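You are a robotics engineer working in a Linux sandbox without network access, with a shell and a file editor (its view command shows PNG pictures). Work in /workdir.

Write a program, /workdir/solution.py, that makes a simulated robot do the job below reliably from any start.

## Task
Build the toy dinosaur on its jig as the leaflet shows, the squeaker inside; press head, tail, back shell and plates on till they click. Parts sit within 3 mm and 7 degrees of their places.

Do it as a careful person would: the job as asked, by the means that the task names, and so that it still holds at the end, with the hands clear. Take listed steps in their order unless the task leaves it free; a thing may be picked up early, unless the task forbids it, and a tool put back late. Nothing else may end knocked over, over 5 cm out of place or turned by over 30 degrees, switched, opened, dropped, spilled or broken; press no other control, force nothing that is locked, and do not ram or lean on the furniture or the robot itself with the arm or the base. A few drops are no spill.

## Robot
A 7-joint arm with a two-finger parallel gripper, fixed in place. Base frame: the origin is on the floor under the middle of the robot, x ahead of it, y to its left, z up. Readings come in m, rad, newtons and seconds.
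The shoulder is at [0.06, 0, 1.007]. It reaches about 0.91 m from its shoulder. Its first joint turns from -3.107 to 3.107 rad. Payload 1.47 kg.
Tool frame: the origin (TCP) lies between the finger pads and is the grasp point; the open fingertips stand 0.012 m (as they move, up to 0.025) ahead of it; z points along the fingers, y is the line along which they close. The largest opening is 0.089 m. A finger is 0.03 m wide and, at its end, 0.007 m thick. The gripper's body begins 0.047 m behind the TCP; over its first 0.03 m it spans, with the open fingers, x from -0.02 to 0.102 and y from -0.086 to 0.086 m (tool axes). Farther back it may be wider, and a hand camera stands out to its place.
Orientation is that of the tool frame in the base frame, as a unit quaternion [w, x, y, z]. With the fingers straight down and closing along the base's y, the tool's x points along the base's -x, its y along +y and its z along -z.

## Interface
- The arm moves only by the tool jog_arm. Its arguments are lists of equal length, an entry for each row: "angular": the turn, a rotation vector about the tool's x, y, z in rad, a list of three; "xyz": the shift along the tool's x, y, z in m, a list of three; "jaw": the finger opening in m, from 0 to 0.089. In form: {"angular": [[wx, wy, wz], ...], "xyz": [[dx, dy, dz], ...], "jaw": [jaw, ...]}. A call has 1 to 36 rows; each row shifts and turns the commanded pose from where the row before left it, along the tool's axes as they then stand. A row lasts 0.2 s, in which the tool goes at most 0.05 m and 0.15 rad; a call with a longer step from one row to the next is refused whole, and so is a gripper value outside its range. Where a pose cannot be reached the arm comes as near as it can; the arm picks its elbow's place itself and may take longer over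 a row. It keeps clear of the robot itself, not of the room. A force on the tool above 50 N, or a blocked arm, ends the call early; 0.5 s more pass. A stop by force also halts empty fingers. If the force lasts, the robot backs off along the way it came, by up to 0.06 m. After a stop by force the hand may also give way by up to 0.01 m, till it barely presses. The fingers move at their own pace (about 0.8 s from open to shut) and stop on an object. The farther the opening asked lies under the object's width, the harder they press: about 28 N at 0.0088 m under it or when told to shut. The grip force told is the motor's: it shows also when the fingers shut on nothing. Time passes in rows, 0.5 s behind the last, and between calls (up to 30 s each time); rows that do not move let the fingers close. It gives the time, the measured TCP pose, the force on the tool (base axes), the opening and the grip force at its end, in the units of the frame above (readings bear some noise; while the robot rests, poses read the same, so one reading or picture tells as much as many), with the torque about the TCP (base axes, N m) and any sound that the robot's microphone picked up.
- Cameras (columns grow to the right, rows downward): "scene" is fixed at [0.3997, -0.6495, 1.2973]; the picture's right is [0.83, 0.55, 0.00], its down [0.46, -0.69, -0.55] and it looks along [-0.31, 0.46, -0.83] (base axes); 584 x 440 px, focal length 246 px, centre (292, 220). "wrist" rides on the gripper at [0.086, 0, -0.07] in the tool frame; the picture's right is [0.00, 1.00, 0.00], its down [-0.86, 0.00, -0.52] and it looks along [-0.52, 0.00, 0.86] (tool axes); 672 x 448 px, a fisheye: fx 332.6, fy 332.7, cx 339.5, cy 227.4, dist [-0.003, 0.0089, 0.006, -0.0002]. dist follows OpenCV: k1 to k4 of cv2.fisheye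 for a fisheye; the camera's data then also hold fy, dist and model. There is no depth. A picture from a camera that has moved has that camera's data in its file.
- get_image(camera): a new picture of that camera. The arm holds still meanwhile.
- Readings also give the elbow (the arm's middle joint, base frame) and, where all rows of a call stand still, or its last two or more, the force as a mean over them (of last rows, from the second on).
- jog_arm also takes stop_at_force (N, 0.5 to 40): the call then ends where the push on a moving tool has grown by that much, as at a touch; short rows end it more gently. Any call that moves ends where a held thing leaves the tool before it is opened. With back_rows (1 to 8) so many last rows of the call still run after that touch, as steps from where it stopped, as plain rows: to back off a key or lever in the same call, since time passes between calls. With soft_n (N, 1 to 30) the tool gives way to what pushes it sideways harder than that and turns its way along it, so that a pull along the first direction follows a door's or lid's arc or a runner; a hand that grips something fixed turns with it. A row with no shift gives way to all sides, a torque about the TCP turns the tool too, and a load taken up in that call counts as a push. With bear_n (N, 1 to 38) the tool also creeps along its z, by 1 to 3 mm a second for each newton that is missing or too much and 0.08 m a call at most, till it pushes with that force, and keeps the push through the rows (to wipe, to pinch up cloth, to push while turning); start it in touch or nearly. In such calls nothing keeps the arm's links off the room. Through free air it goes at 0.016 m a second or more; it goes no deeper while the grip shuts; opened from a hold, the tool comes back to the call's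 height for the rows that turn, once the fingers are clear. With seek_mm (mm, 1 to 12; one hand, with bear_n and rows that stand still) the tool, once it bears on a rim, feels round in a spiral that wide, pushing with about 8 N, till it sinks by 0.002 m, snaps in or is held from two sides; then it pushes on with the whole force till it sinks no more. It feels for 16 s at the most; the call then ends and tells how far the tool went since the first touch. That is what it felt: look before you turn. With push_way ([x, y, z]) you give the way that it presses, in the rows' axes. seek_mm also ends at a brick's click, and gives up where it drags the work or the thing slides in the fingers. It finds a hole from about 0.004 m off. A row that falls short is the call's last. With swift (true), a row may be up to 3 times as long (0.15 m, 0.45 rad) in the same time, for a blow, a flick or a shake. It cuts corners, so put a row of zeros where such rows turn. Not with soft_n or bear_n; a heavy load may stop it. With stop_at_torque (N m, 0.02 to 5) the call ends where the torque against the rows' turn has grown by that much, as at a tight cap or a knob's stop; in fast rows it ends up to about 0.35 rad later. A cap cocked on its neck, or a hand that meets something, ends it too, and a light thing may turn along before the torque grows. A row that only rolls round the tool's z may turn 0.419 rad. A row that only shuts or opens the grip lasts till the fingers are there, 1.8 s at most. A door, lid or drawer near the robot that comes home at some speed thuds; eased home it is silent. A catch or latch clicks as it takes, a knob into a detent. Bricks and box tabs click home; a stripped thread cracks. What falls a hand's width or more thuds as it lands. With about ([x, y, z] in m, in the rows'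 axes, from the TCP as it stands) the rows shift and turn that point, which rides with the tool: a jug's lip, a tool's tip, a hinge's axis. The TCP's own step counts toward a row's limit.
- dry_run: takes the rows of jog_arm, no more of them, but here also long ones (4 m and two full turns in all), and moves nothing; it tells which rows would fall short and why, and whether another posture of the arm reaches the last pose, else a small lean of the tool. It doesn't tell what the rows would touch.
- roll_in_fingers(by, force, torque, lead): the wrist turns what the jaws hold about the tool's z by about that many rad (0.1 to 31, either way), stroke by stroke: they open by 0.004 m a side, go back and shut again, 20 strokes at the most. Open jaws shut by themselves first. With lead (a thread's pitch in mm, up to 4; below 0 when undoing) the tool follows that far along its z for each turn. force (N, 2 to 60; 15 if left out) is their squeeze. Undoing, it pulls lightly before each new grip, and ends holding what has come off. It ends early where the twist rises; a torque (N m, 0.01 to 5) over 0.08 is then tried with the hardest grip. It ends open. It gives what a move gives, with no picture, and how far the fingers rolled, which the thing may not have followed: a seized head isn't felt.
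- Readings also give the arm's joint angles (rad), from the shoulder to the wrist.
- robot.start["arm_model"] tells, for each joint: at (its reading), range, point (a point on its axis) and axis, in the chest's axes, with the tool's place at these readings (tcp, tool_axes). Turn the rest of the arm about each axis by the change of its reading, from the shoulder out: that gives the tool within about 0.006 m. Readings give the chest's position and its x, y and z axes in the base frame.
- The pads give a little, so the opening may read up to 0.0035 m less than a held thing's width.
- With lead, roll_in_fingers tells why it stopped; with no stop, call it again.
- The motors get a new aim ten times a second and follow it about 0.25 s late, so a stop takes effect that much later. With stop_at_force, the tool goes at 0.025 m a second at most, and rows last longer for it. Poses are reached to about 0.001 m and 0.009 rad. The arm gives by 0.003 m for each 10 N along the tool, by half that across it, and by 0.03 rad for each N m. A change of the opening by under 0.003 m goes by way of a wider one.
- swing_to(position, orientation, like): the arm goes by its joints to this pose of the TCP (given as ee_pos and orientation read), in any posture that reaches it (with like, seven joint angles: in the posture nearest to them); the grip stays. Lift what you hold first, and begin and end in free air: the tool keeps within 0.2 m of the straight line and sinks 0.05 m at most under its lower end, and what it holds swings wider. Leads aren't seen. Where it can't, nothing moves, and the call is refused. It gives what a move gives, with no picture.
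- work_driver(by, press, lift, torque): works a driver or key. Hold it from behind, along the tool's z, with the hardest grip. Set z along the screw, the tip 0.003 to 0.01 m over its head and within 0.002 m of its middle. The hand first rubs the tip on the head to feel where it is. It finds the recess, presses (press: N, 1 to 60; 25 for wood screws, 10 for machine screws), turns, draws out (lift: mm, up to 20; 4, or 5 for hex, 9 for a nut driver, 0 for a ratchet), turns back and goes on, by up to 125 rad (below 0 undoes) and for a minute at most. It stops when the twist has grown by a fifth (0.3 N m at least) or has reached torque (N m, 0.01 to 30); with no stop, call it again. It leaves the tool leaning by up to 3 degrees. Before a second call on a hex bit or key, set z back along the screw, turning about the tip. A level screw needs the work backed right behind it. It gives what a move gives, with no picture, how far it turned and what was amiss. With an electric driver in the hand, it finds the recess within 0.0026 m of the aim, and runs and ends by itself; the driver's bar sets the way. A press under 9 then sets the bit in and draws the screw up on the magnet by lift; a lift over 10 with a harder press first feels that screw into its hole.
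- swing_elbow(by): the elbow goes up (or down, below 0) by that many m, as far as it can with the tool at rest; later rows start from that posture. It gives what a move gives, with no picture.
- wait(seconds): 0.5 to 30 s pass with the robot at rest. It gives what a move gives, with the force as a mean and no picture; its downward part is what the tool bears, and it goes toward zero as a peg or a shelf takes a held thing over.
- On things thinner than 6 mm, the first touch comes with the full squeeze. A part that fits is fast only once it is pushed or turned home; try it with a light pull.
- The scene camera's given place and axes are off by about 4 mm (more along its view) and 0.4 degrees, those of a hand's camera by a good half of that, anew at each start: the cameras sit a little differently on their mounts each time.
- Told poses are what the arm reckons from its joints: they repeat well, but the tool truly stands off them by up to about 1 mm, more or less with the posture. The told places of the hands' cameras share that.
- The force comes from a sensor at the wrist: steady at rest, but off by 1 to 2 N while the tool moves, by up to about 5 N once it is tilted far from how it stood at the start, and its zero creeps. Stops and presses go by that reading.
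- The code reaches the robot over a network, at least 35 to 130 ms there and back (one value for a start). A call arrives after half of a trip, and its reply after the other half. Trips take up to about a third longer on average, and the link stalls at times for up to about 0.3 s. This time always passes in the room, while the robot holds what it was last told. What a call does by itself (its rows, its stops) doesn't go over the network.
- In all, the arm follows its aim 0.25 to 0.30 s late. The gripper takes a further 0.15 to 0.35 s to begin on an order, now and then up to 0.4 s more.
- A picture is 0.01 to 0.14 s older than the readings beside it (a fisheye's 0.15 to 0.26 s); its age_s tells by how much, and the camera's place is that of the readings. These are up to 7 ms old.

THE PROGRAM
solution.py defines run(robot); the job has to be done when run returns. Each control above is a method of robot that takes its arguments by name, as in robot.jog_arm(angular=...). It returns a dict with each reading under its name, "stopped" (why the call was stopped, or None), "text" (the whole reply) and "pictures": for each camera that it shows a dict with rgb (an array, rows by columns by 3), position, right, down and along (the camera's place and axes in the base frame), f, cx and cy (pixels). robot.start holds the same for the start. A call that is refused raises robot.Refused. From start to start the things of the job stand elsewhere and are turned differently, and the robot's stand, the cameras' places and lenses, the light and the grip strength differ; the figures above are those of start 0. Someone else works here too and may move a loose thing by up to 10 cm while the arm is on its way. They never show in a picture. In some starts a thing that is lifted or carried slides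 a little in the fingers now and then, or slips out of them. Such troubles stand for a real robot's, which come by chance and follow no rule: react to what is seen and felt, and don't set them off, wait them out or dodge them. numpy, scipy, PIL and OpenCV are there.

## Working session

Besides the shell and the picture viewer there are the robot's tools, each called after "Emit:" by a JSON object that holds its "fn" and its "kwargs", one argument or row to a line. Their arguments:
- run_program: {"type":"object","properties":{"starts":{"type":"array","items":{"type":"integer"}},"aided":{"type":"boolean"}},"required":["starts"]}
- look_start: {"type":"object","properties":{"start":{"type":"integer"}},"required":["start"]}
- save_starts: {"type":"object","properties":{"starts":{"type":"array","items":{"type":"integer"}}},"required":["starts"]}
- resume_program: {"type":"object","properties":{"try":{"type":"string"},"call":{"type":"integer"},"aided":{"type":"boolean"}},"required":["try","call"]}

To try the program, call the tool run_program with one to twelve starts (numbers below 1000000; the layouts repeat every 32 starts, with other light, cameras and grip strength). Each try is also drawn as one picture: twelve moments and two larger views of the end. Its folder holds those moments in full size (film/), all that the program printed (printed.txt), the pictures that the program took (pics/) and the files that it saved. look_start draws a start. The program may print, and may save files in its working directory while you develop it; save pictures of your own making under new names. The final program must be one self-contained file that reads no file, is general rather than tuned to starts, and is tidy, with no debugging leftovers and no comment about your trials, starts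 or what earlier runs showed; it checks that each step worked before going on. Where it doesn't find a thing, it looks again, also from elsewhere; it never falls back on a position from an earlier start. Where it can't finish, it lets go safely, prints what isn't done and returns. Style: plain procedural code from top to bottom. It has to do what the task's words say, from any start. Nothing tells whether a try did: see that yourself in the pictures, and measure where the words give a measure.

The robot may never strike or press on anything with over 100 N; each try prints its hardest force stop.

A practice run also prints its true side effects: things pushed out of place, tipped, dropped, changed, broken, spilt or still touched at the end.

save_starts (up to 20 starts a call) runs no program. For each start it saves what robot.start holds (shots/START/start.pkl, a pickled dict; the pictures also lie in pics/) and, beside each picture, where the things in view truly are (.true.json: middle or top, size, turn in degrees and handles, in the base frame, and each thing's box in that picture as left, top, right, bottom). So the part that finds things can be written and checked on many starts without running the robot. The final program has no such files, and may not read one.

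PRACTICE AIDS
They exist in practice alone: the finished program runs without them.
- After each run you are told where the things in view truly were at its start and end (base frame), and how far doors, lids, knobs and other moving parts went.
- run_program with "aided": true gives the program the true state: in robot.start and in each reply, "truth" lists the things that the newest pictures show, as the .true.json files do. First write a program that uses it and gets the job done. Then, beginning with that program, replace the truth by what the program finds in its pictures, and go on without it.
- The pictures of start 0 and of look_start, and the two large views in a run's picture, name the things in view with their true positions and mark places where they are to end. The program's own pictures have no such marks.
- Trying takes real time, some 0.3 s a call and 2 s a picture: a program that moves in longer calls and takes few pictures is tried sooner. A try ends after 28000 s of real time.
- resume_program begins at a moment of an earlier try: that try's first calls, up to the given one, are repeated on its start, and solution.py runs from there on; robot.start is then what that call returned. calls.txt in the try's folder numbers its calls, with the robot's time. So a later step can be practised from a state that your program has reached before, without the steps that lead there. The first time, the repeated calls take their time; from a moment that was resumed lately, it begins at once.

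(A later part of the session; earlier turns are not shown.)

Emit:
{"fn": "run_program", "kwargs": {
  "starts": [192,193,196,197,199,200,202,204,211,214],
  "aided": true
}}

```text
start 192: the program ran to its end; ended at 873 s after 611 calls; force stops 0; side effects: none; picture: runs/030_start192/film.png
truly, at the start (base frame, m): figure jig middle [0.41, -0.195, 0.75], turned -90.0 degrees; cream belly shell middle [0.378, 0.177, 0.763], turned -81.0 degrees; dinosaur leg middle [0.54, -0.151, 0.754], turned 140.0 degrees; dinosaur leg middle [0.293, -0.297, 0.754], turned -76.0 degrees; dinosaur leg middle [0.583, -0.644, 0.754], turned -153.0 degrees; dinosaur leg middle [0.254, -0.251, 0.754], turned 8.0 degrees; black squeaker middle [0.442, -0.589, 0.752], turned 140.0 degrees; dinosaur head middle [0.291, -0.127, 0.755], turned -153.0 degrees; dinosaur tail middle [0.254, 0.135, 0.755], turned 116.0 degrees; teal back shell middle [0.46, 0.187, 0.765], turned -87.0 degrees; small red back plate middle [0.493, -0.255, 0.754], turned -90.0 degrees; medium red back plate middle [0.492, -0.303, 0.758], turned -144.0 degrees; large red back plate middle [0.468, -0.455, 0.769], turned -90.0 degrees; medium red back plate middle [0.619, -0.431, 0.758], turned -116.0 degrees; small red back plate middle [0.565, -0.57, 0.754], turned -137.0 degrees; tray of dinosaur shells middle [0.426, 0.119, 0.747], turned -84.0 degrees
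truly, at the end (base frame, m): figure jig middle [0.41, -0.195, 0.75], turned -90.0 degrees; cream belly shell middle [0.41, -0.195, 0.791], turned -90.0 degrees; dinosaur leg middle [0.394, -0.161, 0.768], turned 43.0 degrees; dinosaur head middle [0.41, -0.123, 0.81], turned -90.0 degrees; dinosaur tail middle [0.411, -0.27, 0.809], turned -90.0 degrees; teal back shell middle [0.41, -0.195, 0.824], turned 90.0 degrees; small red back plate middle [0.411, -0.239, 0.847], turned -89.0 degrees; medium red back plate middle [0.41, -0.218, 0.853], turned -89.0 degrees; large red back plate middle [0.41, -0.195, 0.856], turned -90.0 degrees; medium red back plate middle [0.41, -0.172, 0.853], turned -91.0 degrees; small red back plate middle [0.41, -0.151, 0.847], turned -90.0 degrees; dinosaur leaflet middle [0.69, -0.146, 0.873], turned -93.0 degrees; white parts board middle [0.41, -0.455, 0.749], turned -90.0 degrees
The dinosaur is built.

start 193: the program ran to its end; ended at 937 s after 672 calls; force stops 0; side effects: none; picture: runs/030_start193/film.png
truly, at the start (base frame, m): figure jig middle [0.534, 0.187, 0.75], turned -45.0 degrees; cream belly shell middle [0.263, 0.519, 0.763], turned -177.0 degrees; dinosaur leg middle [0.63, 0.322, 0.754], turned 19.0 degrees; dinosaur leg middle [0.758, 0.219, 0.754], turned 110.0 degrees; dinosaur leg middle [0.472, 0.118, 0.754], turned 139.0 degrees; black squeaker middle [0.48, 0.023, 0.752], turned 19.0 degrees; dinosaur head middle [0.359, 0.44, 0.759], turned -18.0 degrees; dinosaur tail middle [0.452, 0.33, 0.759], turned -88.0 degrees; teal back shell middle [0.284, 0.234, 0.761], turned 105.0 degrees; small red back plate middle [0.658, 0.127, 0.754], turned -113.0 degrees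; medium red back plate middle [0.626, 0.379, 0.758], turned -176.0 degrees; large red back plate middle [0.757, 0.036, 0.769], turned -44.0 degrees; medium red back plate middle [0.761, -0.134, 0.745], turned 45.0 degrees; tray of dinosaur shells middle [0.355, 0.388, 0.747], turned -46.0 degrees; dinosaur leaflet middle [0.785, 0.435, 0.873], turned -39.0 degrees
truly, at the end (base frame, m): figure jig middle [0.534, 0.187, 0.75], turned -45.0 degrees; cream belly shell middle [0.533, 0.187, 0.791], turned -45.0 degrees; dinosaur leg middle [0.544, 0.15, 0.768], turned 110.0 degrees; dinosaur head middle [0.482, 0.238, 0.81], turned -45.0 degrees; dinosaur tail middle [0.586, 0.134, 0.809], turned -45.0 degrees; teal back shell middle [0.533, 0.187, 0.824], turned 135.0 degrees; small red back plate middle [0.564, 0.156, 0.847], turned 135.0 degrees; medium red back plate middle [0.55, 0.171, 0.853], turned 135.0 degrees; large red back plate middle [0.533, 0.187, 0.856], turned -45.0 degrees; medium red back plate middle [0.517, 0.204, 0.853], turned 135.0 degrees; small red back plate middle [0.502, 0.218, 0.847], turned -45.0 degrees; tray of dinosaur shells middle [0.355, 0.388, 0.747], turned -46.0 degrees
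The dinosaur is built.

start 196: the program ran to its end; ended at 1088 s after 722 calls; force stops 0; side effects: none; picture: runs/030_start196/film.png
truly, at the start (base frame, m): figure jig middle [0.389, -0.254, 0.75], turned -178.0 degrees; cream belly shell middle [0.339, 0.047, 0.763], turned -100.0 degrees; dinosaur leg middle [0.573, -0.17, 0.754], turned 138.0 degrees; dinosaur leg middle [0.381, -0.347, 0.754], turned -139.0 degrees; dinosaur leg middle [0.359, -0.617, 0.754], turned 142.0 degrees; dinosaur leg middle [0.556, -0.499, 0.757], turned -52.0 degrees; black squeaker middle [0.425, -0.46, 0.758], turned -89.0 degrees; dinosaur head middle [0.476, -0.023, 0.759], turned 60.0 degrees; dinosaur tail middle [0.583, -0.034, 0.755], turned -89.0 degrees; teal back shell middle [0.484, 0.109, 0.765], turned -107.0 degrees; small red back plate middle [0.579, -0.226, 0.754], turned -67.0 degrees; medium red back plate middle [0.636, -0.414, 0.758], turned -163.0 degrees; large red back plate middle [0.518, -0.505, 0.769], turned -90.0 degrees; medium red back plate middle [0.456, -0.5, 0.764], turned 32.0 degrees; small red back plate middle [0.638, -0.626, 0.754], turned 153.0 degrees; white parts board middle [0.46, -0.505, 0.749], turned -90.0 degrees
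truly, at the end (base frame, m): figure jig middle [0.389, -0.254, 0.75], turned -178.0 degrees; cream belly shell middle [0.389, -0.254, 0.791], turned -178.0 degrees; dinosaur leg middle [0.423, -0.269, 0.768], turned 88.0 degrees; dinosaur leg middle [0.356, -0.274, 0.768], turned 162.0 degrees; dinosaur head middle [0.461, -0.251, 0.809], turned -178.0 degrees; dinosaur tail middle [0.314, -0.257, 0.809], turned -178.0 degrees; teal back shell middle [0.389, -0.254, 0.824], turned -178.0 degrees; small red back plate middle [0.345, -0.256, 0.847], turned 2.0 degrees; medium red back plate middle [0.636, -0.414, 0.758], turned -163.0 degrees; large red back plate middle [0.454, -0.283, 0.759], turned -172.0 degrees; medium red back plate middle [0.366, -0.255, 0.853], turned 1.0 degrees; small red back plate middle [0.638, -0.626, 0.754], turned 153.0 degrees; white parts board middle [0.46, -0.505, 0.749], turned -90.0 degrees
Not done, not in place: large plate, medium plate, small plate

start 197: the program ran to its end; ended at 1067 s after 751 calls; force stops 0; side effects: none; picture: runs/030_start197/film.png
truly, at the start (base frame, m): figure jig middle [0.428, 0.293, 0.75], turned -45.0 degrees; cream belly shell middle [0.174, 0.387, 0.763], turned -106.0 degrees; dinosaur leg middle [0.707, 0.218, 0.754], turned 106.0 degrees; dinosaur leg middle [0.652, 0.271, 0.754], turned 137.0 degrees; dinosaur leg middle [0.491, 0.369, 0.754], turned 95.0 degrees; dinosaur leg middle [0.552, 0.331, 0.754], turned 31.0 degrees; black squeaker middle [0.67, 0.192, 0.755], turned 36.0 degrees; dinosaur head middle [0.35, 0.161, 0.755], turned 156.0 degrees; dinosaur tail middle [0.269, 0.235, 0.755], turned 99.0 degrees; teal back shell middle [0.177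, 0.568, 0.765], turned -43.0 degrees; small red back plate middle [0.524, 0.213, 0.754], turned -119.0 degrees; medium red back plate middle [0.58, 0.267, 0.758], turned 107.0 degrees; large red back plate middle [0.653, 0.15, 0.769], turned -45.0 degrees; medium red back plate middle [0.713, -0.021, 0.758], turned 138.0 degrees; small red back plate middle [0.88, 0.093, 0.754], turned -80.0 degrees; white parts board middle [0.612, 0.109, 0.749], turned -45.0 degrees
truly, at the end (base frame, m): figure jig middle [0.428, 0.293, 0.75], turned -45.0 degrees; cream belly shell middle [0.429, 0.293, 0.791], turned -45.0 degrees; dinosaur leg middle [0.393, 0.306, 0.768], turned 128.0 degrees; dinosaur leg middle [0.438, 0.256, 0.768], turned 82.0 degrees; dinosaur head middle [0.377, 0.344, 0.809], turned -45.0 degrees; dinosaur tail middle [0.481, 0.239, 0.809], turned -45.0 degrees; teal back shell middle [0.428, 0.293, 0.824], turned 134.0 degrees; small red back plate middle [0.459, 0.262, 0.847], turned 132.0 degrees; medium red back plate middle [0.444, 0.277, 0.853], turned 134.0 degrees; large red back plate middle [0.428, 0.293, 0.856], turned -46.0 degrees; medium red back plate middle [0.412, 0.31, 0.853], turned 134.0 degrees; tray of dinosaur shells middle [0.199, 0.494, 0.747], turned -40.0 degrees
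Not done, not in place: small plate

start 199: the program ran to its end; ended at 845 s after 600 calls; force stops 0; side effects: none; picture: runs/030_start199/film.png
truly, at the start (base frame, m): figure jig middle [0.46, -0.195, 0.75], turned -90.0 degrees; cream belly shell middle [0.347, -0.027, 0.762], turned -173.0 degrees; dinosaur leg middle [0.577, -0.316, 0.754], turned -105.0 degrees; dinosaur leg middle [0.606, -0.548, 0.754], turned 104.0 degrees; dinosaur leg middle [0.346, -0.288, 0.754], turned 96.0 degrees; dinosaur leg middle [0.45, -0.588, 0.754], turned 59.0 degrees; black squeaker middle [0.343, -0.134, 0.752], turned -158.0 degrees; dinosaur head middle [0.311, 0.075, 0.755], turned -82.0 degrees; dinosaur tail middle [0.653, 0.287, 0.755], turned 122.0 degrees; teal back shell middle [0.497, 0.021, 0.766], turned -177.0 degrees; small red back plate middle [0.562, -0.398, 0.754], turned -90.0 degrees; medium red back plate middle [0.528, -0.324, 0.758], turned 151.0 degrees; large red back plate middle [0.518, -0.455, 0.769], turned -90.0 degrees; medium red back plate middle [0.673, -0.587, 0.758], turned -174.0 degrees; small red back plate middle [0.374, -0.633, 0.754], turned 137.0 degrees; white parts board middle [0.46, -0.455, 0.749], turned -90.0 degrees
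truly, at the end (base frame, m): figure jig middle [0.46, -0.195, 0.75], turned -90.0 degrees; cream belly shell middle [0.46, -0.195, 0.791], turned -90.0 degrees; dinosaur leg middle [0.445, -0.161, 0.768], turned 129.0 degrees; dinosaur head middle [0.46, -0.122, 0.809], turned -90.0 degrees; dinosaur tail middle [0.46, -0.27, 0.809], turned -90.0 degrees; teal back shell middle [0.46, -0.194, 0.824], turned 90.0 degrees; small red back plate middle [0.46, -0.238, 0.847], turned -90.0 degrees; medium red back plate middle [0.46, -0.171, 0.853], turned 91.0 degrees; large red back plate middle [0.46, -0.194, 0.856], turned -90.0 degrees; medium red back plate middle [0.46, -0.217, 0.853], turned 90.0 degrees; small red back plate middle [0.46, -0.15, 0.847], turned 90.0 degrees; dinosaur leaflet middle [0.736, -0.177, 0.873], turned -97.0 degrees; white parts board middle [0.46, -0.455, 0.749], turned -90.0 degrees
The dinosaur is built.

start 200: the program ran to its end; ended at 1027 s after 719 calls; force stops 0; side effects: none; picture: runs/030_start200/film.png
truly, at the start (base frame, m): figure jig middle [0.527, 0.308, 0.75], turned -86.0 degrees; cream belly shell middle [0.375, 0.219, 0.759], turned 142.0 degrees; dinosaur leg middle [0.635, -0.015, 0.751], turned -46.0 degrees; dinosaur leg middle [0.879, 0.006, 0.754], turned -51.0 degrees; dinosaur leg middle [0.551, 0.067, 0.751], turned 135.0 degrees; dinosaur leg middle [0.506, 0.102, 0.754], turned 4.0 degrees; black squeaker middle [0.649, -0.061, 0.752], turned -49.0 degrees; dinosaur head middle [0.274, 0.319, 0.755], turned 176.0 degrees; dinosaur tail middle [0.49, 0.551, 0.755], turned 150.0 degrees; teal back shell middle [0.211, 0.575, 0.765], turned 84.0 degrees; small red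 back plate middle [0.723, 0.267, 0.754], turned 33.0 degrees; medium red back plate middle [0.67, 0.367, 0.758], turned -77.0 degrees; large red back plate middle [0.723, 0.151, 0.769], turned -45.0 degrees; medium red back plate middle [0.799, 0.05, 0.758], turned -32.0 degrees; small red back plate middle [0.852, 0.169, 0.754], turned -67.0 degrees; white parts board middle [0.682, 0.11, 0.749], turned -45.0 degrees
truly, at the end (base frame, m): figure jig middle [0.527, 0.308, 0.75], turned -87.0 degrees; cream belly shell middle [0.527, 0.307, 0.791], turned -87.0 degrees; dinosaur leg middle [0.51, 0.272, 0.768], turned 25.0 degrees; dinosaur head middle [0.523, 0.379, 0.809], turned -86.0 degrees; dinosaur tail middle [0.532, 0.232, 0.809], turned -86.0 degrees; teal back shell middle [0.527, 0.307, 0.824], turned 93.0 degrees; small red back plate middle [0.525, 0.351, 0.847], turned -88.0 degrees; medium red back plate middle [0.528, 0.284, 0.853], turned -87.0 degrees; large red back plate middle [0.527, 0.307, 0.856], turned -87.0 degrees; medium red back plate middle [0.526, 0.33, 0.853], turned -87.0 degrees; small red back plate middle [0.53, 0.263, 0.847], turned -88.0 degrees
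The dinosaur is built.

start 202: the program ran to its end; ended at 811 s after 605 calls; force stops 0; side effects: none; picture: runs/030_start202/film.png
truly, at the start (base frame, m): figure jig middle [0.39, 0.246, 0.75], turned -144.0 degrees; cream belly shell middle [0.3, 0.486, 0.763], turned 11.0 degrees; dinosaur leg middle [0.766, 0.353, 0.754], turned 63.0 degrees; dinosaur leg middle [0.417, 0.11, 0.754], turned -176.0 degrees; dinosaur leg middle [0.54, 0.039, 0.757], turned 141.0 degrees; dinosaur leg middle [0.678, 0.205, 0.754], turned 176.0 degrees; black squeaker middle [0.69, 0.046, 0.752], turned -89.0 degrees; dinosaur head middle [0.114, 0.41, 0.755], turned -137.0 degrees; dinosaur tail middle [0.168, 0.353, 0.755], turned -83.0 degrees; teal back shell middle [0.166, 0.601, 0.766], turned 4.0 degrees; small red back plate middle [0.739, 0.207, 0.754], turned -59.0 degrees; medium red back plate middle [0.592, 0.267, 0.758], turned 45.0 degrees; large red back plate middle [0.606, 0.192, 0.769], turned -44.0 degrees; medium red back plate middle [0.87, 0.205, 0.758], turned 78.0 degrees; small red back plate middle [0.658, 0.166, 0.76], turned -133.0 degrees; tray of dinosaur shells middle [0.253, 0.537, 0.747], turned -55.0 degrees
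truly, at the end (base frame, m): figure jig middle [0.39, 0.246, 0.75], turned -144.0 degrees; cream belly shell middle [0.39, 0.245, 0.791], turned -144.0 degrees; dinosaur leg middle [0.408, 0.278, 0.768], turned -82.0 degrees; dinosaur leg middle [0.351, 0.241, 0.768], turned -109.0 degrees; dinosaur head middle [0.449, 0.288, 0.809], turned -144.0 degrees; dinosaur tail middle [0.329, 0.201, 0.809], turned -144.0 degrees; teal back shell middle [0.39, 0.246, 0.824], turned 36.0 degrees; small red back plate middle [0.354, 0.22, 0.847], turned -145.0 degrees; medium red back plate middle [0.409, 0.259, 0.853], turned 37.0 degrees; large red back plate middle [0.39, 0.246, 0.856], turned 36.0 degrees; medium red back plate middle [0.371, 0.232, 0.853], turned -144.0 degrees; small red back plate middle [0.426, 0.271, 0.847], turned -143.0 degrees; white parts board middle [0.566, 0.153, 0.749], turned -44.0 degrees
The dinosaur is built.

start 204: the program ran to its end; ended at 759 s after 570 calls; force stops 0; side effects: none; picture: runs/030_start204/film.png
truly, at the start (base frame, m): figure jig middle [0.46, -0.145, 0.75], turned -90.0 degrees; cream belly shell middle [0.313, 0.175, 0.759], turned 78.0 degrees; dinosaur leg middle [0.544, -0.316, 0.76], turned -120.0 degrees; dinosaur leg middle [0.337, -0.137, 0.754], turned -136.0 degrees; dinosaur leg middle [0.603, -0.276, 0.754], turned -61.0 degrees; dinosaur leg middle [0.416, -0.412, 0.76], turned -79.0 degrees; black squeaker middle [0.636, -0.399, 0.752], turned 87.0 degrees; dinosaur head middle [0.321, -0.078, 0.755], turned 9.0 degrees; dinosaur tail middle [0.636, 0.15, 0.755], turned -102.0 degrees; teal back shell middle [0.486, 0.256, 0.765], turned -157.0 degrees; small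 red back plate middle [0.621, -0.211, 0.754], turned -127.0 degrees; medium red back plate middle [0.554, -0.259, 0.758], turned -92.0 degrees; large red back plate middle [0.518, -0.405, 0.769], turned -90.0 degrees; medium red back plate middle [0.474, -0.46, 0.764], turned 38.0 degrees; small red back plate middle [0.501, -0.588, 0.754], turned 142.0 degrees; tray of dinosaur shells middle [0.472, 0.154, 0.747], turned -88.0 degrees
truly, at the end (base frame, m): figure jig middle [0.46, -0.145, 0.75], turned -90.0 degrees; cream belly shell middle [0.46, -0.145, 0.791], turned -90.0 degrees; dinosaur leg middle [0.441, -0.179, 0.768], turned -135.0 degrees; dinosaur leg middle [0.444, -0.111, 0.768], turned -46.0 degrees; dinosaur head middle [0.459, -0.072, 0.809], turned -89.0 degrees; dinosaur tail middle [0.459, -0.22, 0.809], turned -91.0 degrees; teal back shell middle [0.46, -0.145, 0.824], turned 90.0 degrees; small red back plate middle [0.46, -0.189, 0.847], turned -90.0 degrees; medium red back plate middle [0.46, -0.168, 0.853], turned -89.0 degrees; large red back plate middle [0.46, -0.145, 0.856], turned -90.0 degrees; medium red back plate middle [0.46, -0.122, 0.853], turned 89.0 degrees; small red back plate middle [0.46, -0.101, 0.847], turned 88.0 degrees; white parts board middle [0.46, -0.405, 0.749], turned -90.0 degrees; dinosaur leaflet middle [0.809, -0.189, 0.873], turned -79.0 degrees
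The dinosaur is built.

start 211: the program ran to its end; ended at 897 s after 640 calls; force stops 0; side effects: none; picture: runs/030_start211/film.png
truly, at the start (base frame, m): figure jig middle [0.46, -0.095, 0.75], turned -90.0 degrees; cream belly shell middle [0.406, 0.188, 0.763], turned -90.0 degrees; dinosaur leg middle [0.498, -0.598, 0.754], turned -70.0 degrees; dinosaur leg middle [0.483, -0.502, 0.754], turned 145.0 degrees; dinosaur leg middle [0.641, -0.247, 0.754], turned -108.0 degrees; dinosaur leg middle [0.645, -0.508, 0.754], turned -91.0 degrees; black squeaker middle [0.575, -0.043, 0.752], turned -131.0 degrees; dinosaur head middle [0.342, -0.169, 0.755], turned 46.0 degrees; dinosaur tail middle [0.398, 0.29, 0.759], turned -174.0 degrees; teal back shell middle [0.501, 0.257, 0.765], turned -92.0 degrees; small red back plate middle [0.487, -0.238, 0.754], turned 135.0 degrees; medium red back plate middle [0.638, -0.172, 0.758], turned 161.0 degrees; large red back plate middle [0.518, -0.355, 0.769], turned -90.0 degrees; medium red back plate middle [0.538, -0.527, 0.758], turned -88.0 degrees; white parts board middle [0.46, -0.355, 0.749], turned -90.0 degrees; dinosaur leaflet middle [0.776, -0.109, 0.873], turned -91.0 degrees
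truly, at the end (base frame, m): figure jig middle [0.46, -0.095, 0.75], turned -90.0 degrees; cream belly shell middle [0.46, -0.096, 0.791], turned -90.0 degrees; dinosaur leg middle [0.441, -0.129, 0.768], turned 173.0 degrees; dinosaur leg middle [0.445, -0.061, 0.768], turned -63.0 degrees; dinosaur head middle [0.46, -0.023, 0.809], turned -89.0 degrees; dinosaur tail middle [0.46, -0.171, 0.809], turned -91.0 degrees; teal back shell middle [0.46, -0.095, 0.824], turned 90.0 degrees; small red back plate middle [0.46, -0.051, 0.847], turned -89.0 degrees; medium red back plate middle [0.46, -0.072, 0.853], turned 89.0 degrees; large red back plate middle [0.46, -0.095, 0.856], turned -90.0 degrees; medium red back plate middle [0.46, -0.118, 0.853], turned 91.0 degrees; small red back plate middle [0.46, -0.139, 0.847], turned 90.0 degrees; dinosaur leaflet middle [0.776, -0.109, 0.873], turned -91.0 degrees; white parts board middle [0.46, -0.355, 0.749], turned -90.0 degrees
The dinosaur is built.

start 214: the program ran to its end; ended at 1167 s after 797 calls; force stops 0; side effects: none; picture: runs/030_start214/film.png
truly, at the start (base frame, m): figure jig middle [0.369, -0.009, 0.75], turned -159.0 degrees; cream belly shell middle [0.418, 0.433, 0.763], turned 134.0 degrees; dinosaur leg middle [0.331, -0.199, 0.754], turned -74.0 degrees; dinosaur leg middle [0.688, -0.348, 0.754], turned 167.0 degrees; dinosaur leg middle [0.573, -0.344, 0.754], turned 59.0 degrees; dinosaur leg middle [0.318, -0.144, 0.754], turned 47.0 degrees; black squeaker middle [0.562, -0.067, 0.752], turned 120.0 degrees; dinosaur head middle [0.589, 0.009, 0.755], turned -4.0 degrees; dinosaur tail middle [0.307, 0.171, 0.755], turned -118.0 degrees;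 teal back shell middle [0.538, 0.355, 0.765], turned -87.0 degrees; small red back plate middle [0.612, -0.199, 0.754], turned -141.0 degrees; medium red back plate middle [0.476, -0.213, 0.764], turned -160.0 degrees; large red back plate middle [0.518, -0.305, 0.769], turned -90.0 degrees; medium red back plate middle [0.436, -0.398, 0.764], turned -69.0 degrees; small red back plate middle [0.456, -0.359, 0.76], turned -36.0 degrees; white parts board middle [0.46, -0.305, 0.749], turned -90.0 degrees
truly, at the end (base frame, m): figure jig middle [0.369, -0.009, 0.75], turned -159.0 degrees; cream belly shell middle [0.369, -0.01, 0.791], turned -159.0 degrees; dinosaur leg middle [0.406, -0.012, 0.768], turned -36.0 degrees; dinosaur leg middle [0.395, 0.017, 0.768], turned -108.0 degrees; dinosaur leg middle [0.33, -0.004, 0.768], turned 118.0 degrees; dinosaur leg middle [0.344, -0.039, 0.768], turned 67.0 degrees; dinosaur head middle [0.437, 0.016, 0.809], turned -159.0 degrees; dinosaur tail middle [0.299, -0.036, 0.81], turned -159.0 degrees; teal back shell middle [0.37, -0.01, 0.824], turned -159.0 degrees; small red back plate middle [0.411, 0.006, 0.847], turned 22.0 degrees; medium red back plate middle [0.348, -0.018, 0.853], turned 21.0 degrees; large red back plate middle [0.37, -0.009, 0.857], turned 21.0 degrees; medium red back plate middle [0.391, -0.001, 0.853], turned 20.0 degrees; small red back plate middle [0.329, -0.025, 0.847], turned -159.0 degrees; dinosaur leaflet middle [0.765, -0.073, 0.873], turned -93.0 degrees; white parts board middle [0.46, -0.305, 0.749], turned -90.0 degrees
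All parts are in place, but not every click was heard.
```

```bash
cd /workdir; python3 dev/an.py 030 196 197 214 | grep -v "^  (" | cut -c1-175 | head -150
```

```text
== 196
376s c261 v55 plan_step head STAGE-upright c8.6(p0.9 q0.1) y4 s-3 d6 t10/10 m7
406s c271 v56 pick_up False gap 28.5/27.4
407s c272 v56 STOPPED stopped in row 1: the held thing left the tool; the commanded pose is now the measured one
407s c272 v56 give_up LOST head
442s c297 v64 plan_step head STAGE-upright c8.6(p0.5 q0.1) y4 s0 d3 t10/10 m7
508s c334 v69 STOPPED stopped in row 2: the held thing left the tool; the commanded pose is now the measured one
508s c334 v69 pick_up False gap 18.0/18.3
509s c335 v69 give_up LOST head
625s c416 v85 STOPPED stopped in row 2: the held thing left the tool; the commanded pose is now the measured one
625s c416 v85 pick_up False gap 18.0/18.6
627s c418 v85 give_up LOST tail
744s c502 v103 STOPPED the held thing left the tool; the commanded pose is now the measured one
744s c502 v103 travel FAILED miss 454.6 goal [389.6 -256. 868.3] j [-0.7 -0. 0. 2.4 0. 0.8 -0.7] at [0.2 0.1 -0. 2.3 -0. 0.7 -1. ]
744s c503 v103 give_up LOST back
844s c580 v120 aim hand q0.66 [1.8 0.3 -6.1] [-0.1 -2.1 -0.4] truth [1.6 -0.3 6.6] L0 goal [0.1 0.3 0.1]
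941s c652 v133 HEARD thud
942s c653 v133 STOPPED stopped in row 1: the held thing left the tool; the commanded pose is now the measured one
942s c653 v133 give_up LOST large plate
949s c660 v135 after_fall large plate [456.7 -303.5 757.6] q0.78 L90 h-112 truth [0.7 -1.5 -1.4] L90
965s c672 v139 plan_step large plate STAGE-edge c23.4(p5.9 q3.9) y6 s-12 d3 t16/75 m7
993s c683 v140 pick_up False gap 12.5/43.0
1000s c690 v142 plan_step large plate NONE
1088s c721 v152 END cpu 210.257211939 MB 353 [('head', 2.25), ('tail', 1), ('back', 1), ('large plate', 8)]
== 197
551s c386 v78 plan_step small plate c7.2(p0.4 q3.4) y2.5 s-3 d2 t30/30 m7
576s c399 v79 HEARD thud
576s c399 v79 STOPPED stopped in row 23: the held thing left the tool; the commanded pose is now the measured one
576s c399 v79 travel FAILED miss 444.6 goal [452.6 254.5 898.7] j [0.4 0.1 0. 2.1 -2.7 -0.4 2.5] at [0.3 0.7 -0.1 1.4 -1. 0.1 0.9]
578s c400 v79 give_up LOST small plate
604s c416 v84 inspect small [836.7 225.3 755.1] r0.16 -> None views 3
622s c429 v88 plan_step small plate c4.0(p3.1 q0.1) y0 s-8 d5 t15/15 m7
835s c581 v118 overview 
853s c591 v121 inspect small [377.6 243.9 761.8] r0.1 -> None views 3
868s c603 v124 inspect small [343.2 336.2 761.8] r0.1 -> None views 3
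879s c612 v127 inspect small [477.6 342. 761.7] r0.1 -> None views 3
891s c622 v130 inspect small [512.1 249.7 761.7] r0.1 -> None views 3
905s c632 v133 inspect small [697.5 -93.7 755.1] r0.17 -> None views 3
915s c641 v136 inspect small [532.8 71. 755.1] r0.17 -> None views 3
927s c650 v139 inspect small [368.2 235.7 755.1] r0.17 -> None views 3
937s c659 v142 inspect small [203.5 400.3 755.1] r0.17 -> None views 3
952s c669 v145 inspect small [38.8 565. 755.1] r0.17 -> None views 3
966s c679 v148 inspect small [903.1 111.9 755.1] r0.17 -> None views 3
979s c688 v151 inspect small [738.4 276.6 755.1] r0.17 -> None views 3
992s c697 v154 inspect small [573.8 441.2 755.1] r0.17 -> None views 3
1004s c706 v157 inspect small [409.1 605.9 755.1] r0.17 -> None views 3
1023s c715 v160 inspect small [244.4 770.6 755.1] r0.17 -> None views 3
1023s c715 v160 look_at NO VIEW [1108.7 317.5 755.1]
1023s c715 v160 inspect small [1108.7 317.5 755.1] r0.17 -> None views 0
1036s c726 v163 inspect small [944. 482.2 755.1] r0.17 -> None views 3
1036s c726 v163 look_at NO VIEW [779.3 646.8 755.1]
1036s c726 v163 inspect small [779.3 646.8 755.1] r0.17 -> None views 0
1054s c739 v166 inspect small [614.7 811.5 755.1] r0.17 -> None views 3
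1063s c748 v169 inspect small [450. 976.2 755.1] r0.17 -> None views 3
1067s c750 v169 END cpu 139.728508737 MB 354 [('small plate', 1), ('small plate', 8)]
== 214
381s c265 v55 plan_step head c3.7(p0.1 q2.7) y0 s-6 d3 t15/15 m7
480s c332 v65 press tail False
508s c354 v69 press head False 3N:11.6 6N:0.0 9N:0.0 12N:0.0 16N:0.0
540s c373 v72 STOPPED the held thing left the tool; the commanded pose is now the measured one
540s c373 v72 travel FAILED miss 11.0 goal [366.9 -10.1 869.9] j [0. -0.2 0. 2.5 -0.1 1.1 -0.3] at [0. -0.2 0. 2.5 -0.1 1.1 -0.3]
541s c374 v72 give_up LOST back
559s c390 v77 inspect back [374.1 -4.8 754.9] r0.16 -> None views 3
571s c402 v81 overview 
648s c448 v88 press back False 3N:12.2 6N:0.0 9N:0.0 12N:-0.2 16N:0.0
746s c502 v97 press small plate False 3N:11.3 6N:0.1
829s c550 v104 press medium plate False 3N:11.8 6N:0.0
887s c597 v113 set_in ok short 3.1 F[-0.2, 0.4, 0.4] 3N:2.1 5N:0.0 3N:1.9 5N:0.0 3N:12.2
898s c606 v113 press large plate False 3N:12.7 6N:0.0
954s c648 v120 press medium plate False 3N:11.6 6N:-0.2
990s c673 v125 STOPPED the held thing left the tool; the commanded pose is now the measured one
990s c673 v125 travel FAILED miss 183.8 goal [420. 10.8 921.1] j [0.1 -0.1 0. 2.3 -0.1 1.2 -0.3] at [-0.1 0.1 -0. 2. 0.1 1.2 0.4]
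991s c674 v125 give_up LOST small plate
1031s c705 v133 press medium plate False 3N:12.0 6N:-0.2
1038s c710 v133 press large plate False 3N:12.3 6N:0.0
1045s c715 v133 press medium plate False 3N:12.3 6N:0.0
1055s c720 v133 press small plate False 3N:6.5 6N:0.1
1055s c720 v133 plan_step small plate c3.5(p1.7 q0.2) y0 s-12 d5 t61/15 m7
1092s c742 v136 HEARD snap, pop
1106s c752 v136 press small plate False 3N:9.8 6N:0.0
1130s c771 v140 press small plate False 3N:11.9 6N:0.1
1137s c776 v140 press medium plate False 3N:12.7 6N:0.7
1144s c781 v140 press large plate False 3N:13.7 6N:0.1
1151s c786 v140 press medium plate False 3N:14.2 6N:0.0
1161s c791 v140 press small plate False 3N:7.3 6N:0.3
1166s c793 v140 END cpu 140.654008837 MB 353 [('back', 1), ('small plate', 1)]
```

```bash
cd /workdir && sed -n '/^381s/,/^660s/p' runs/030_start214/trace.txt | sed 's/  */ /g' | cut -c1-190; grep HEARD runs/030_start214/trace.txt | tr '\n' ';'; sed -n '/^1055s/,$p' runs/030_start214/trace.txt | sed 's/  */ /g' | cut -c1-170
```

```text
381s c265 v55 inspect head [586.4 9.1 754.8] r0.07 -> head [587.2 8.2 754.8] q0.87 L0 h177 views 2 truth [-1.8 -0.8 -0.2] L0
381s c265 v55 plan_step head c3.7(p0.1 q2.7) y0 s-6 d3 t15/15 m7
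396s c272 v56 come_down floor 0.0 miss [-0.3 -0.3 -0.3]
400s c275 v56 pick_up True gap 18.0/18.3
406s c279 v57 aim hand q0.73 [ 0.6 -0.7 1.8] [-0.2 2.2 0.4] truth [-0.1 -0.3 -0.7] L2 goal [ 0. -0.6 0.1]
410s c283 v58 aim hand q0.72 [ 0.1 -0.4 0.2] [-0.1 0.5 -0.2] truth [-0.9 -1.2 -0.6] L0 goal [ 0.3 -0.7 0.1]
413s c285 v58 set_in ok short 5.7 F[-1.2, 0.3, 3.4] 4N:12.0!
428s c294 v58 HEARD snap
429s c295 v58 press head True 3N:6.0 6N:0.4 9N:5.1
437s c302 v60 sits head home [-0.3 0.3 -0.4] -0.1 cs0.87
444s c308 v62 inspect tail [305.9 167.4 753. ] r0.07 -> tail [305.4 169.8 752.9] q0.79 L0 h-117 views 2 truth [-1.6 -1.2 -2.1] L0
444s c308 v62 plan_step tail c2.4(p0.1 q1.3) y0 s0 d2 t15/15 m7
459s c315 v63 come_down floor 0.0 miss [-0.3 0.7 -0.6]
463s c318 v63 pick_up True gap 18.0/18.6
467s c322 v64 aim hand q0.78 [ 0.1 0.9 -0.5] [-0.3 0.4 -1.8] truth [-1.1 0. -1.7] L0 goal [ 0.5 1.6 -0.1]
472s c326 v65 aim hand q0.74 [ 0.2 0.2 -0.6] [0.1 0. 0.1] truth [-0.6 -0.3 -1.6] L0 goal [0.2 1.8 0.2]
475s c328 v65 set_in ok short 5.3 F[0.4, 0.5, 1.6] 4N:12.4
480s c332 v65 press tail False
488s c339 v67 sits tail home [ 0.1 -0.2 1.1] 0.4 cs0.79
494s c345 v69 sits belly home [-0.6 0.2 0. ] 0.3 cs0.74
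494s c345 v69 sits squeaker home [-0.2 0.1 -0.1] 0.0 cs0.99
494s c345 v69 sits head home [-0. 0. -0.1] -0.0 cs0.86
494s c345 v69 sits tail home [-0.1 0.1 1.6] 0.2 cs0.80
497s c346 v69 press tail False
508s c354 v69 press head False 3N:11.6 6N:0.0 9N:0.0 12N:0.0 16N:0.0
518s c361 v71 inspect back [534.5 352.3 765.1] r0.07 -> back [536.8 354.8 765. ] q0.80 L0 h94 views 2 truth [-1.2 -0.2 0. ] L0
518s c361 v71 plan_step back c2.0(p0.5 q0.1) y0 s6 d2 t15/15 m7
537s c371 v72 pick_up True gap 58.7/59.0
540s c373 v72 STOPPED the held thing left the tool; the commanded pose is now the measured one
540s c373 v72 travel FAILED miss 11.0 goal [366.9 -10.1 869.9] j [ 0. -0.2 0. 2.5 -0.1 1.1 -0.3] at [ 0. -0.2 0. 2.5 -0.1 1.1 -0.3]
541s c374 v72 give_up LOST back
559s c390 v77 inspect back [374.1 -4.8 754.9] r0.16 -> None views 3
571s c402 v81 overview 
595s c409 v83 inspect back [550.9 180.6 765.1] r0.07 -> back [549.7 181.7 765.7] q0.83 L2 h170 views 2 truth [-1.3 -1.3 -0.3] L2
603s c415 v85 sits belly home [-0.4 0.2 0.3] 0.3 cs0.85
603s c415 v85 sits squeaker home [0.2 0.7 0.2] 0.0 cs0.98
603s c415 v85 sits head home [-0.1 -0.1 -0.1] 0.0 cs0.85
603s c415 v85 sits tail home [-0.2 0.2 1.6] 0.2 cs0.78
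603s c415 v85 plan_step back c1.7(p0.2 q0.1) y0 s6 d2 t13/15 m7
616s c422 v86 come_down floor 0.0 miss [-0. 0.1 0.8]
621s c425 v86 pick_up True gap 58.3/59.0
624s c429 v87 aim hand q0.67 [-0.4 0. -0.7] [-0. 0.2 -0. ] truth [-1.3 -0.9 0.6] L0 goal [ 0.5 -0.1 -0. ]
629s c433 v88 aim hand q0.69 [-0.1 -0.2 -0.4] [-0.1 -0. 0.1] truth [-1.7 -0.5 0.6] L0 goal [ 0.1 -0.1 0.2]
632s c435 v88 HEARD snap
632s c435 v88 set_in ok short 1.4 F[0.1, 0.5, -1.4] 3N:10.6
648s c448 v88 press back False 3N:12.2 6N:0.0 9N:0.0 12N:-0.2 16N:0.0
656s c455 v90 sits back home [0.1 0.1 0.1] 0.2 cs0.94
663s c461 v92 inspect small [ 474.7 -215.8 760.5] r0.07 -> medium plate [ 474.6 -213.9 763.8] q0.81 L0 h20 views 2 truth [-1.4 -0.9 -0.2] L0
672s c467 v94 inspect small [ 454.3 -361. 760.5] r0.07 -> small plate [ 455.3 -359.7 760.3] q0.78 L0 h144 views 2 truth [-0.7 -0.7 0.3] L0
672s c467 v94 plan_step small plate c1.4(p0.1 q1.2) y0 s0 d5 t15/15 m7
686s c474 v95 come_down floor 0.0 miss [-0.7 0.6 0.3]
690s c477 v95 pick_up True gap 10.1/10.0
724s c485 v96 aim hand q0.71 [ 0. -0.5 -0.2] [-0.3 1.1 -0.2] truth [-0.1 -0.6 -1.5] L1 goal [ 0.3 0.2 -0. ]
728s c489 v97 aim hand q0.68 [-0. -0.4 0.2] [ 0.3 -0.8 -0.8] truth [ 0.6 -0.5 -2.1] L3 goal [0.5 0.2 0. ]
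731s c491 v97 HEARD snap
731s c491 v97 set_in ok short -0.3 F[0.4, 0.4, 0.3] 3N:15.1
746s c502 v97 press small plate False 3N:11.3 6N:0.1
754s c509 v99 sits small plate home [ 0.1 -0.1 0.8] -0.1 cs0.96
761s c515 v101 inspect medium [ 474.6 -213.9 763.8] r0.07 -> medium plate [ 475. -213.4 763.8] q0.78 L0 h20 views 2 truth [-1. -0.4 -0.2] L0
761s c515 v101 plan_step medium plate c1.8(p0.1 q1.3) y0 s6 d7 t15/15 m7
774s c522 v102 come_down floor 0.0 miss [-0.4 0.3 -0.6]
778s c525 v102 pick_up True gap 10.1/10.0
806s c533 v103 aim hand q0.75 [ 1.3 -0.7 0.1] [-0. 0.7 -0.4] truth [ 0.2 -0.9 -1.3] L0 goal [-0.5 -0.9 -0.3]
810s c537 v104 aim hand q0.76 [ 0.5 -0.3 -0.5] [-0.3 0.3 -0.1] truth [-0.3 -1.2 -0.9] L1 goal [-0.1 -0.8 -0. ]
813s c539 v104 HEARD snap
813s c539 v104 set_in ok short -0.1 F[-0.2, 0.3, 0.5] 3N:14.9
829s c550 v104 press medium plate False 3N:11.8 6N:0.0
836s c557 v106 sits medium plate home [ 0.1 -0. 1. ] -0.5 cs0.93
844s c563 v108 inspect large [ 518.5 -307. 766. ] r0.07 -> large plate [ 516.4 -305.4 767.6] q0.84 L0 h91 views 2 truth [-1.6 -0.4 -1.4] L0
844s c563 v108 plan_step large plate c1.5(p0.0 q0.3) y0 s-8 d6 t0/0 m7
853s c567 v109 has_stayed True [ 0.6 -0. 1.2]
861s c573 v109 pick_up True gap 10.1/10.0
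865s c577 v110 aim hand q0.62 [ 0.1 0.4 -1.1] [-0.4 0.4 0.1] truth [ 1.3 -0.3 2.5] L3 goal [-0. -0.3 -0.1]
870s c581 v111 aim hand q0.67 [-0. -0.2 0.1] [ 0.4 1.3 -0.5] truth [0.7 0.5 3.1] L2 goal [-0.4 -0.2 0.1]
877s c588 v112 aim hand q0.72 [ 0.2 0. -0.5] [-0.2 -0.5 -0.4] truth [1.5 0.1 3.3] L1 goal [-0.3 -0.4 0.2]
884s c595 v113 aim hand q0.70 [0.2 0.1 0. ] [0. 0.2 0.1] truth [1.1 0.4 2.6] L1 goal [-0.2 -0.3 0.1]
887s c597 v113 HEARD snap
887s c597 v113 set_in ok short 3.1 F[-0.2, 0.4, 0.4] 3N:2.1 5N:0.0 3N:1.9 5N:0.0 3N:12.2
898s c606 v113 press large plate False 3N:12.7 6N:0.0
906s c613 v115 sits large plate home [ 0.4 -0.2 0.2] -1.3 cs0.97
914s c619 v117 inspect medium [ 435.2 -399. 763.3] r0.07 -> medium plate [ 434.7 -398.6 762.7] q0.82 L0 h-67 views 2 truth [-1.3 -0.6 -1.3] L0
914s c619 v117 plan_step medium plate c0.8(p0.0 q0.1) y0 s-8 d7 t0/0 m7
930s c629 v118 pick_up True gap 10.1/10.0
934s c633 v119 aim hand q0.65 [-0.7 0.2 -1.9] [ 1. -0.9 -1.6] truth [-0.4 0.3 1.1] L2 goal [-0.2 -0.1 -0.1]
938s c637 v120 aim hand q0.71 [0.1 0.1 0.2] [ 0.3 0.6 -0.1] truth [-0.3 0.1 0.4] L1 goal [-0.3 -0.2 0.2]
942s c639 v120 HEARD snap
942s c639 v120 set_in ok short 1.3 F[-0.2, 0.3, 0.7] 3N:13.6
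954s c648 v120 press medium plate False 3N:11.6 6N:-0.2
962s c655 v122 sits medium plate home [ 0.6 -0.3 0.5] -1.3 cs0.98
970s c661 v124 inspect small [ 613.3 -200.8 754.5] r0.07 -> small plate [ 611.4 -199.6 754.3] q0.81 L0 h39 views 2 truth [-0.6 -0.6 0.3] L0
970s c661 v124 plan_step small plate c1.0(p0.1 q0.2) y0 s-8 d5 t15/15 m7
978s c665 v125 has_stayed True [-0.2 -0.1 -1. ]
987s c671 v125 pick_up True gap 10.1/10.0
990s c673 v125 STOPPED the held thing left the tool; the commanded pose is now the measured one
990s c673 v125 travel FAILED miss 183.8 goal [420. 10.8 921.1] j [ 0.1 -0.1 0. 2.3 -0.1 1.2 -0.3] at [-0.1 0.1 -0. 2. 0.1 1.2 0.4]
991s c674 v125 give_up LOST small plate
1006s c687 v129 inspect small [487.3 -21. 754.9] r0.16 -> small plate [ 602.3 -118.4 745. ] q0.72 L77 h71 views 2 truth [ 1.3 -0.4 -2. ] L76
1013s c693 v131 inspect small [ 602.3 -118.4 745. ] r0.07 -> small plate [ 600.2 -118.5 746.9] q0.82 L76 h80 views 2 truth [-0.8 -0.5 -0.1] L76
1020s c699 v133 sits back home [ 0.1 -0.5 -0.4] -0.1 cs0.85
1020s c699 v133 sits small plate home [-0.1 -0.5 1.4] 0.5 cs0.97
1020s c699 v133 sits medium plate home [-0.8 -0.4 1. ] 0.5 cs0.98
1020s c699 v133 sits large plate home [ 0.1 -0.2 0.6] -0.1 cs0.99
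1020s c699 v133 sits medium plate home [-0.3 -0.2 1.1] -1.3 cs0.99
1031s c705 v133 press medium plate False 3N:12.0 6N:-0.2
1038s c710 v133 press large plate False 3N:12.3 6N:0.0
1045s c715 v133 press medium plate False 3N:12.3 6N:0.0
1055s c720 v133 press small plate False 3N:6.5 6N:0.1
1055s c720 v133 plan_step small plate c3.5(p1.7 q0.2) y0 s-12 d5 t61/15 m7
1067s c725 v134 has_stayed True [-0.1 0.2 -1. ]
1074s c729 v134 come_down floor 0.1 miss [ 0.4 -0.3 0.1]
1077s c732 v134 pick_up True gap 10.1/10.0
1082s c735 v135 aim hand q0.56 [ 0.9 0.1 -2. ] [0.6 1. 0.2] truth [-0.2 -0. 0.3] L1 goal [-0.1 -0.6 0.1]
1088s c739 v136 aim hand q0.64 [-0.7 -0. -0.4] [-0.7 0.9 0.2] truth [-0.6 -0.5 0.3] L2 goal [-0.5 -0.9 0.5]
1092s c742 v136 HEARD snap, pop
1093s c743 v136 set_in ok short 2.9 F[1.8, 1.6, 0.6] 3N:4.1 5N:8.3 8N:0.0
1106s c752 v136 press small plate False 3N:9.8 6N:0.0
1114s c759 v138 sits small plate home [0.2 0.1 1.9] 1.3 cs0.95
1120s c765 v140 sits back home [-0.9 -0.5 0.9] 0.1 cs0.89
1120s c765 v140 sits small plate home [0.1 0.2 0.3] 0.2 cs0.98
1120s c765 v140 sits medium plate home [-0.1 0.1 1.2] -0.1 cs0.95
1120s c765 v140 sits large plate home [0.3 0. 0.3] -0.1 cs0.93
1120s c765 v140 sits medium plate home [0.2 0. 1. ] -1.0 cs0.96
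1120s c765 v140 sits small plate home [ 0.5 -0.1 1. ] 1.4 cs0.95
1130s c771 v140 press small plate False 3N:11.9 6N:0.1
1137s c776 v140 press medium plate False 3N:12.7 6N:0.7
1144s c781 v140 press large plate False 3N:13.7 6N:0.1
1151s c786 v140 press medium plate False 3N:14.2 6N:0.0
1161s c791 v140 press small plate False 3N:7.3 6N:0.3
1166s c793 v140 END cpu 140.654008837 MB 353 [('back', 1), ('small plate', 1)]
428s c294 v58 HEARD snap;632s c435 v88 HEARD snap;731s c491 v97 HEARD snap;813s c539 v104 HEARD snap;887s c597 v113 HEARD snap;942s c639 v120 HEARD snap;1092s c742 v136 HEARD snap, pop;1055s c720 v133 press small plate False 3N:6.5 6N:0.1
1055s c720 v133 plan_step small plate c3.5(p1.7 q0.2) y0 s-12 d5 t61/15 m7
1067s c725 v134 has_stayed True [-0.1 0.2 -1. ]
1074s c729 v134 come_down floor 0.1 miss [ 0.4 -0.3 0.1]
1077s c732 v134 pick_up True gap 10.1/10.0
1082s c735 v135 aim hand q0.56 [ 0.9 0.1 -2. ] [0.6 1. 0.2] truth [-0.2 -0. 0.3] L1 goal [-0.1 -0.6 0.1]
1088s c739 v136 aim hand q0.64 [-0.7 -0. -0.4] [-0.7 0.9 0.2] truth [-0.6 -0.5 0.3] L2 goal [-0.5 -0.9 0.5]
1092s c742 v136 HEARD snap, pop
1093s c743 v136 set_in ok short 2.9 F[1.8, 1.6, 0.6] 3N:4.1 5N:8.3 8N:0.0
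1106s c752 v136 press small plate False 3N:9.8 6N:0.0
1114s c759 v138 sits small plate home [0.2 0.1 1.9] 1.3 cs0.95
1120s c765 v140 sits back home [-0.9 -0.5 0.9] 0.1 cs0.89
1120s c765 v140 sits small plate home [0.1 0.2 0.3] 0.2 cs0.98
1120s c765 v140 sits medium plate home [-0.1 0.1 1.2] -0.1 cs0.95
1120s c765 v140 sits large plate home [0.3 0. 0.3] -0.1 cs0.93
1120s c765 v140 sits medium plate home [0.2 0. 1. ] -1.0 cs0.96
1120s c765 v140 sits small plate home [ 0.5 -0.1 1. ] 1.4 cs0.95
1130s c771 v140 press small plate False 3N:11.9 6N:0.1
1137s c776 v140 press medium plate False 3N:12.7 6N:0.7
1144s c781 v140 press large plate False 3N:13.7 6N:0.1
1151s c786 v140 press medium plate False 3N:14.2 6N:0.0
1161s c791 v140 press small plate False 3N:7.3 6N:0.3
1166s c793 v140 END cpu 140.654008837 MB 353 [('back', 1), ('small plate', 1)]
```

```bash
cd /workdir && sed -n '/^9[2-9][0-9]s/,$p' runs/030_start196/trace.txt | sed 's/  */ /g' | cut -c1-190; echo; sed -n '/^5[4-9][0-9]s/,/^6[3-9][0-9]s/p' runs/030_start197/trace.txt | sed 's/  */ /g' | cut -c1-190; head -3 runs/030_start197/trace.txt | cut -c1-200
```

```text
933s c646 v133 come_down floor 0.0 miss [ 0.4 -0.7 0.4]
937s c649 v133 pick_up True gap 10.0/10.0
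941s c652 v133 HEARD thud
942s c653 v133 STOPPED stopped in row 1: the held thing left the tool; the commanded pose is now the measured one
942s c653 v133 give_up LOST large plate
949s c660 v135 after_fall large plate [ 456.7 -303.5 757.6] q0.78 L90 h-112 truth [ 0.7 -1.5 -1.4] L90
957s c666 v137 inspect large [ 456.7 -303.5 757.6] r0.07 -> large plate [ 456. -303.2 759.4] q0.83 L90 h-113 views 2 truth [ 0. -1.2 0.4] L90
965s c672 v139 sits back home [-0.4 0.5 0.8] 0.7 cs0.84
965s c672 v139 sits small plate home [-0.6 0.5 0.6] -1.2 cs0.96
965s c672 v139 sits medium plate home [-0.2 -0. 0.5] -1.5 cs0.91
965s c672 v139 plan_step large plate STAGE-edge c23.4(p5.9 q3.9) y6 s-12 d3 t16/75 m7
993s c683 v140 pick_up False gap 12.5/43.0
1000s c690 v142 inspect large [ 455.9 -303.5 759. ] r0.07 -> large plate [ 453.9 -284. 759.1] q0.81 L90 h8 views 2 truth [-0.1 -1. 0.1] L90
1000s c690 v142 plan_step large plate NONE
1016s c696 v144 inspect large [ 453.9 -284. 759.1] r0.07 -> large plate [ 454.3 -284.4 759.5] q0.82 L90 h8 views 2 truth [ 0.3 -1.4 0.5] L90
1016s c696 v144 plan_step large plate NONE
1032s c702 v146 inspect large [ 454.3 -284.4 759.5] r0.07 -> large plate [ 454.3 -284.3 759.7] q0.82 L91 h8 views 2 truth [ 0.3 -1.3 0.7] L90
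1032s c702 v146 plan_step large plate NONE
1048s c708 v148 inspect large [ 454.3 -284.3 759.7] r0.07 -> large plate [ 454.2 -284.2 759.7] q0.82 L91 h8 views 2 truth [ 0.2 -1.2 0.7] L90
1048s c708 v148 plan_step large plate NONE
1063s c714 v150 inspect large [ 454.2 -284.2 759.7] r0.07 -> large plate [ 454.1 -284.1 759.2] q0.82 L91 h8 views 2 truth [ 0.1 -1.1 0.2] L90
1063s c714 v150 plan_step large plate NONE
1077s c720 v152 inspect large [ 454.1 -284.1 759.2] r0.07 -> large plate [ 454.1 -284.1 759.2] q0.82 L91 h8 views 2 truth [ 0.1 -1.1 0.2] L90
1077s c720 v152 plan_step large plate NONE
1088s c721 v152 END cpu 210.257211939 MB 353 [('head', 2.25), ('tail', 1), ('back', 1), ('large plate', 8)]

551s c386 v78 inspect small [881.9 91.7 754.5] r0.07 -> small plate [881. 92.7 754.3] q0.79 L0 h101 views 2 truth [ 1. -0.3 0.3] L0
551s c386 v78 plan_step small plate c7.2(p0.4 q3.4) y2.5 s-3 d2 t30/30 m7
564s c393 v79 come_down floor 0.0 miss [-0.3 -0.1 -0.6]
568s c396 v79 pick_up True gap 16.0/15.8
576s c399 v79 HEARD thud
576s c399 v79 STOPPED stopped in row 23: the held thing left the tool; the commanded pose is now the measured one
576s c399 v79 travel FAILED miss 444.6 goal [452.6 254.5 898.7] j [ 0.4 0.1 0. 2.1 -2.7 -0.4 2.5] at [ 0.3 0.7 -0.1 1.4 -1. 0.1 0.9]
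578s c400 v79 give_up LOST small plate
604s c416 v84 inspect small [836.7 225.3 755.1] r0.16 -> None views 3
612s c423 v86 inspect small [524.7 210.8 751.9] r0.07 -> small plate [524. 212.9 753. ] q0.76 L1 h60 views 2 truth [ 0. -0.1 -1. ] L0
622s c429 v88 sits back home [0.1 0.4 0.9] -0.1 cs0.76
622s c429 v88 plan_step small plate c4.0(p3.1 q0.1) y0 s-8 d5 t15/15 m7
656s c439 v89 pick_up True gap 10.4/10.0
19s c16 v5 overview 
39s c28 v9 calibrate True jig [427.6 293.1 748.7] q0.73 L0 h135 UNSURE mount [ 0.5 -0.5  0.7]
73s c35 v11 inspect leg [654.5 272.3 754. ] r0.07 -> leg [651.4 271.5 752.2] q0.77 L2 h138 views 2 truth [-0.6  0.5 -1.8] L0
```

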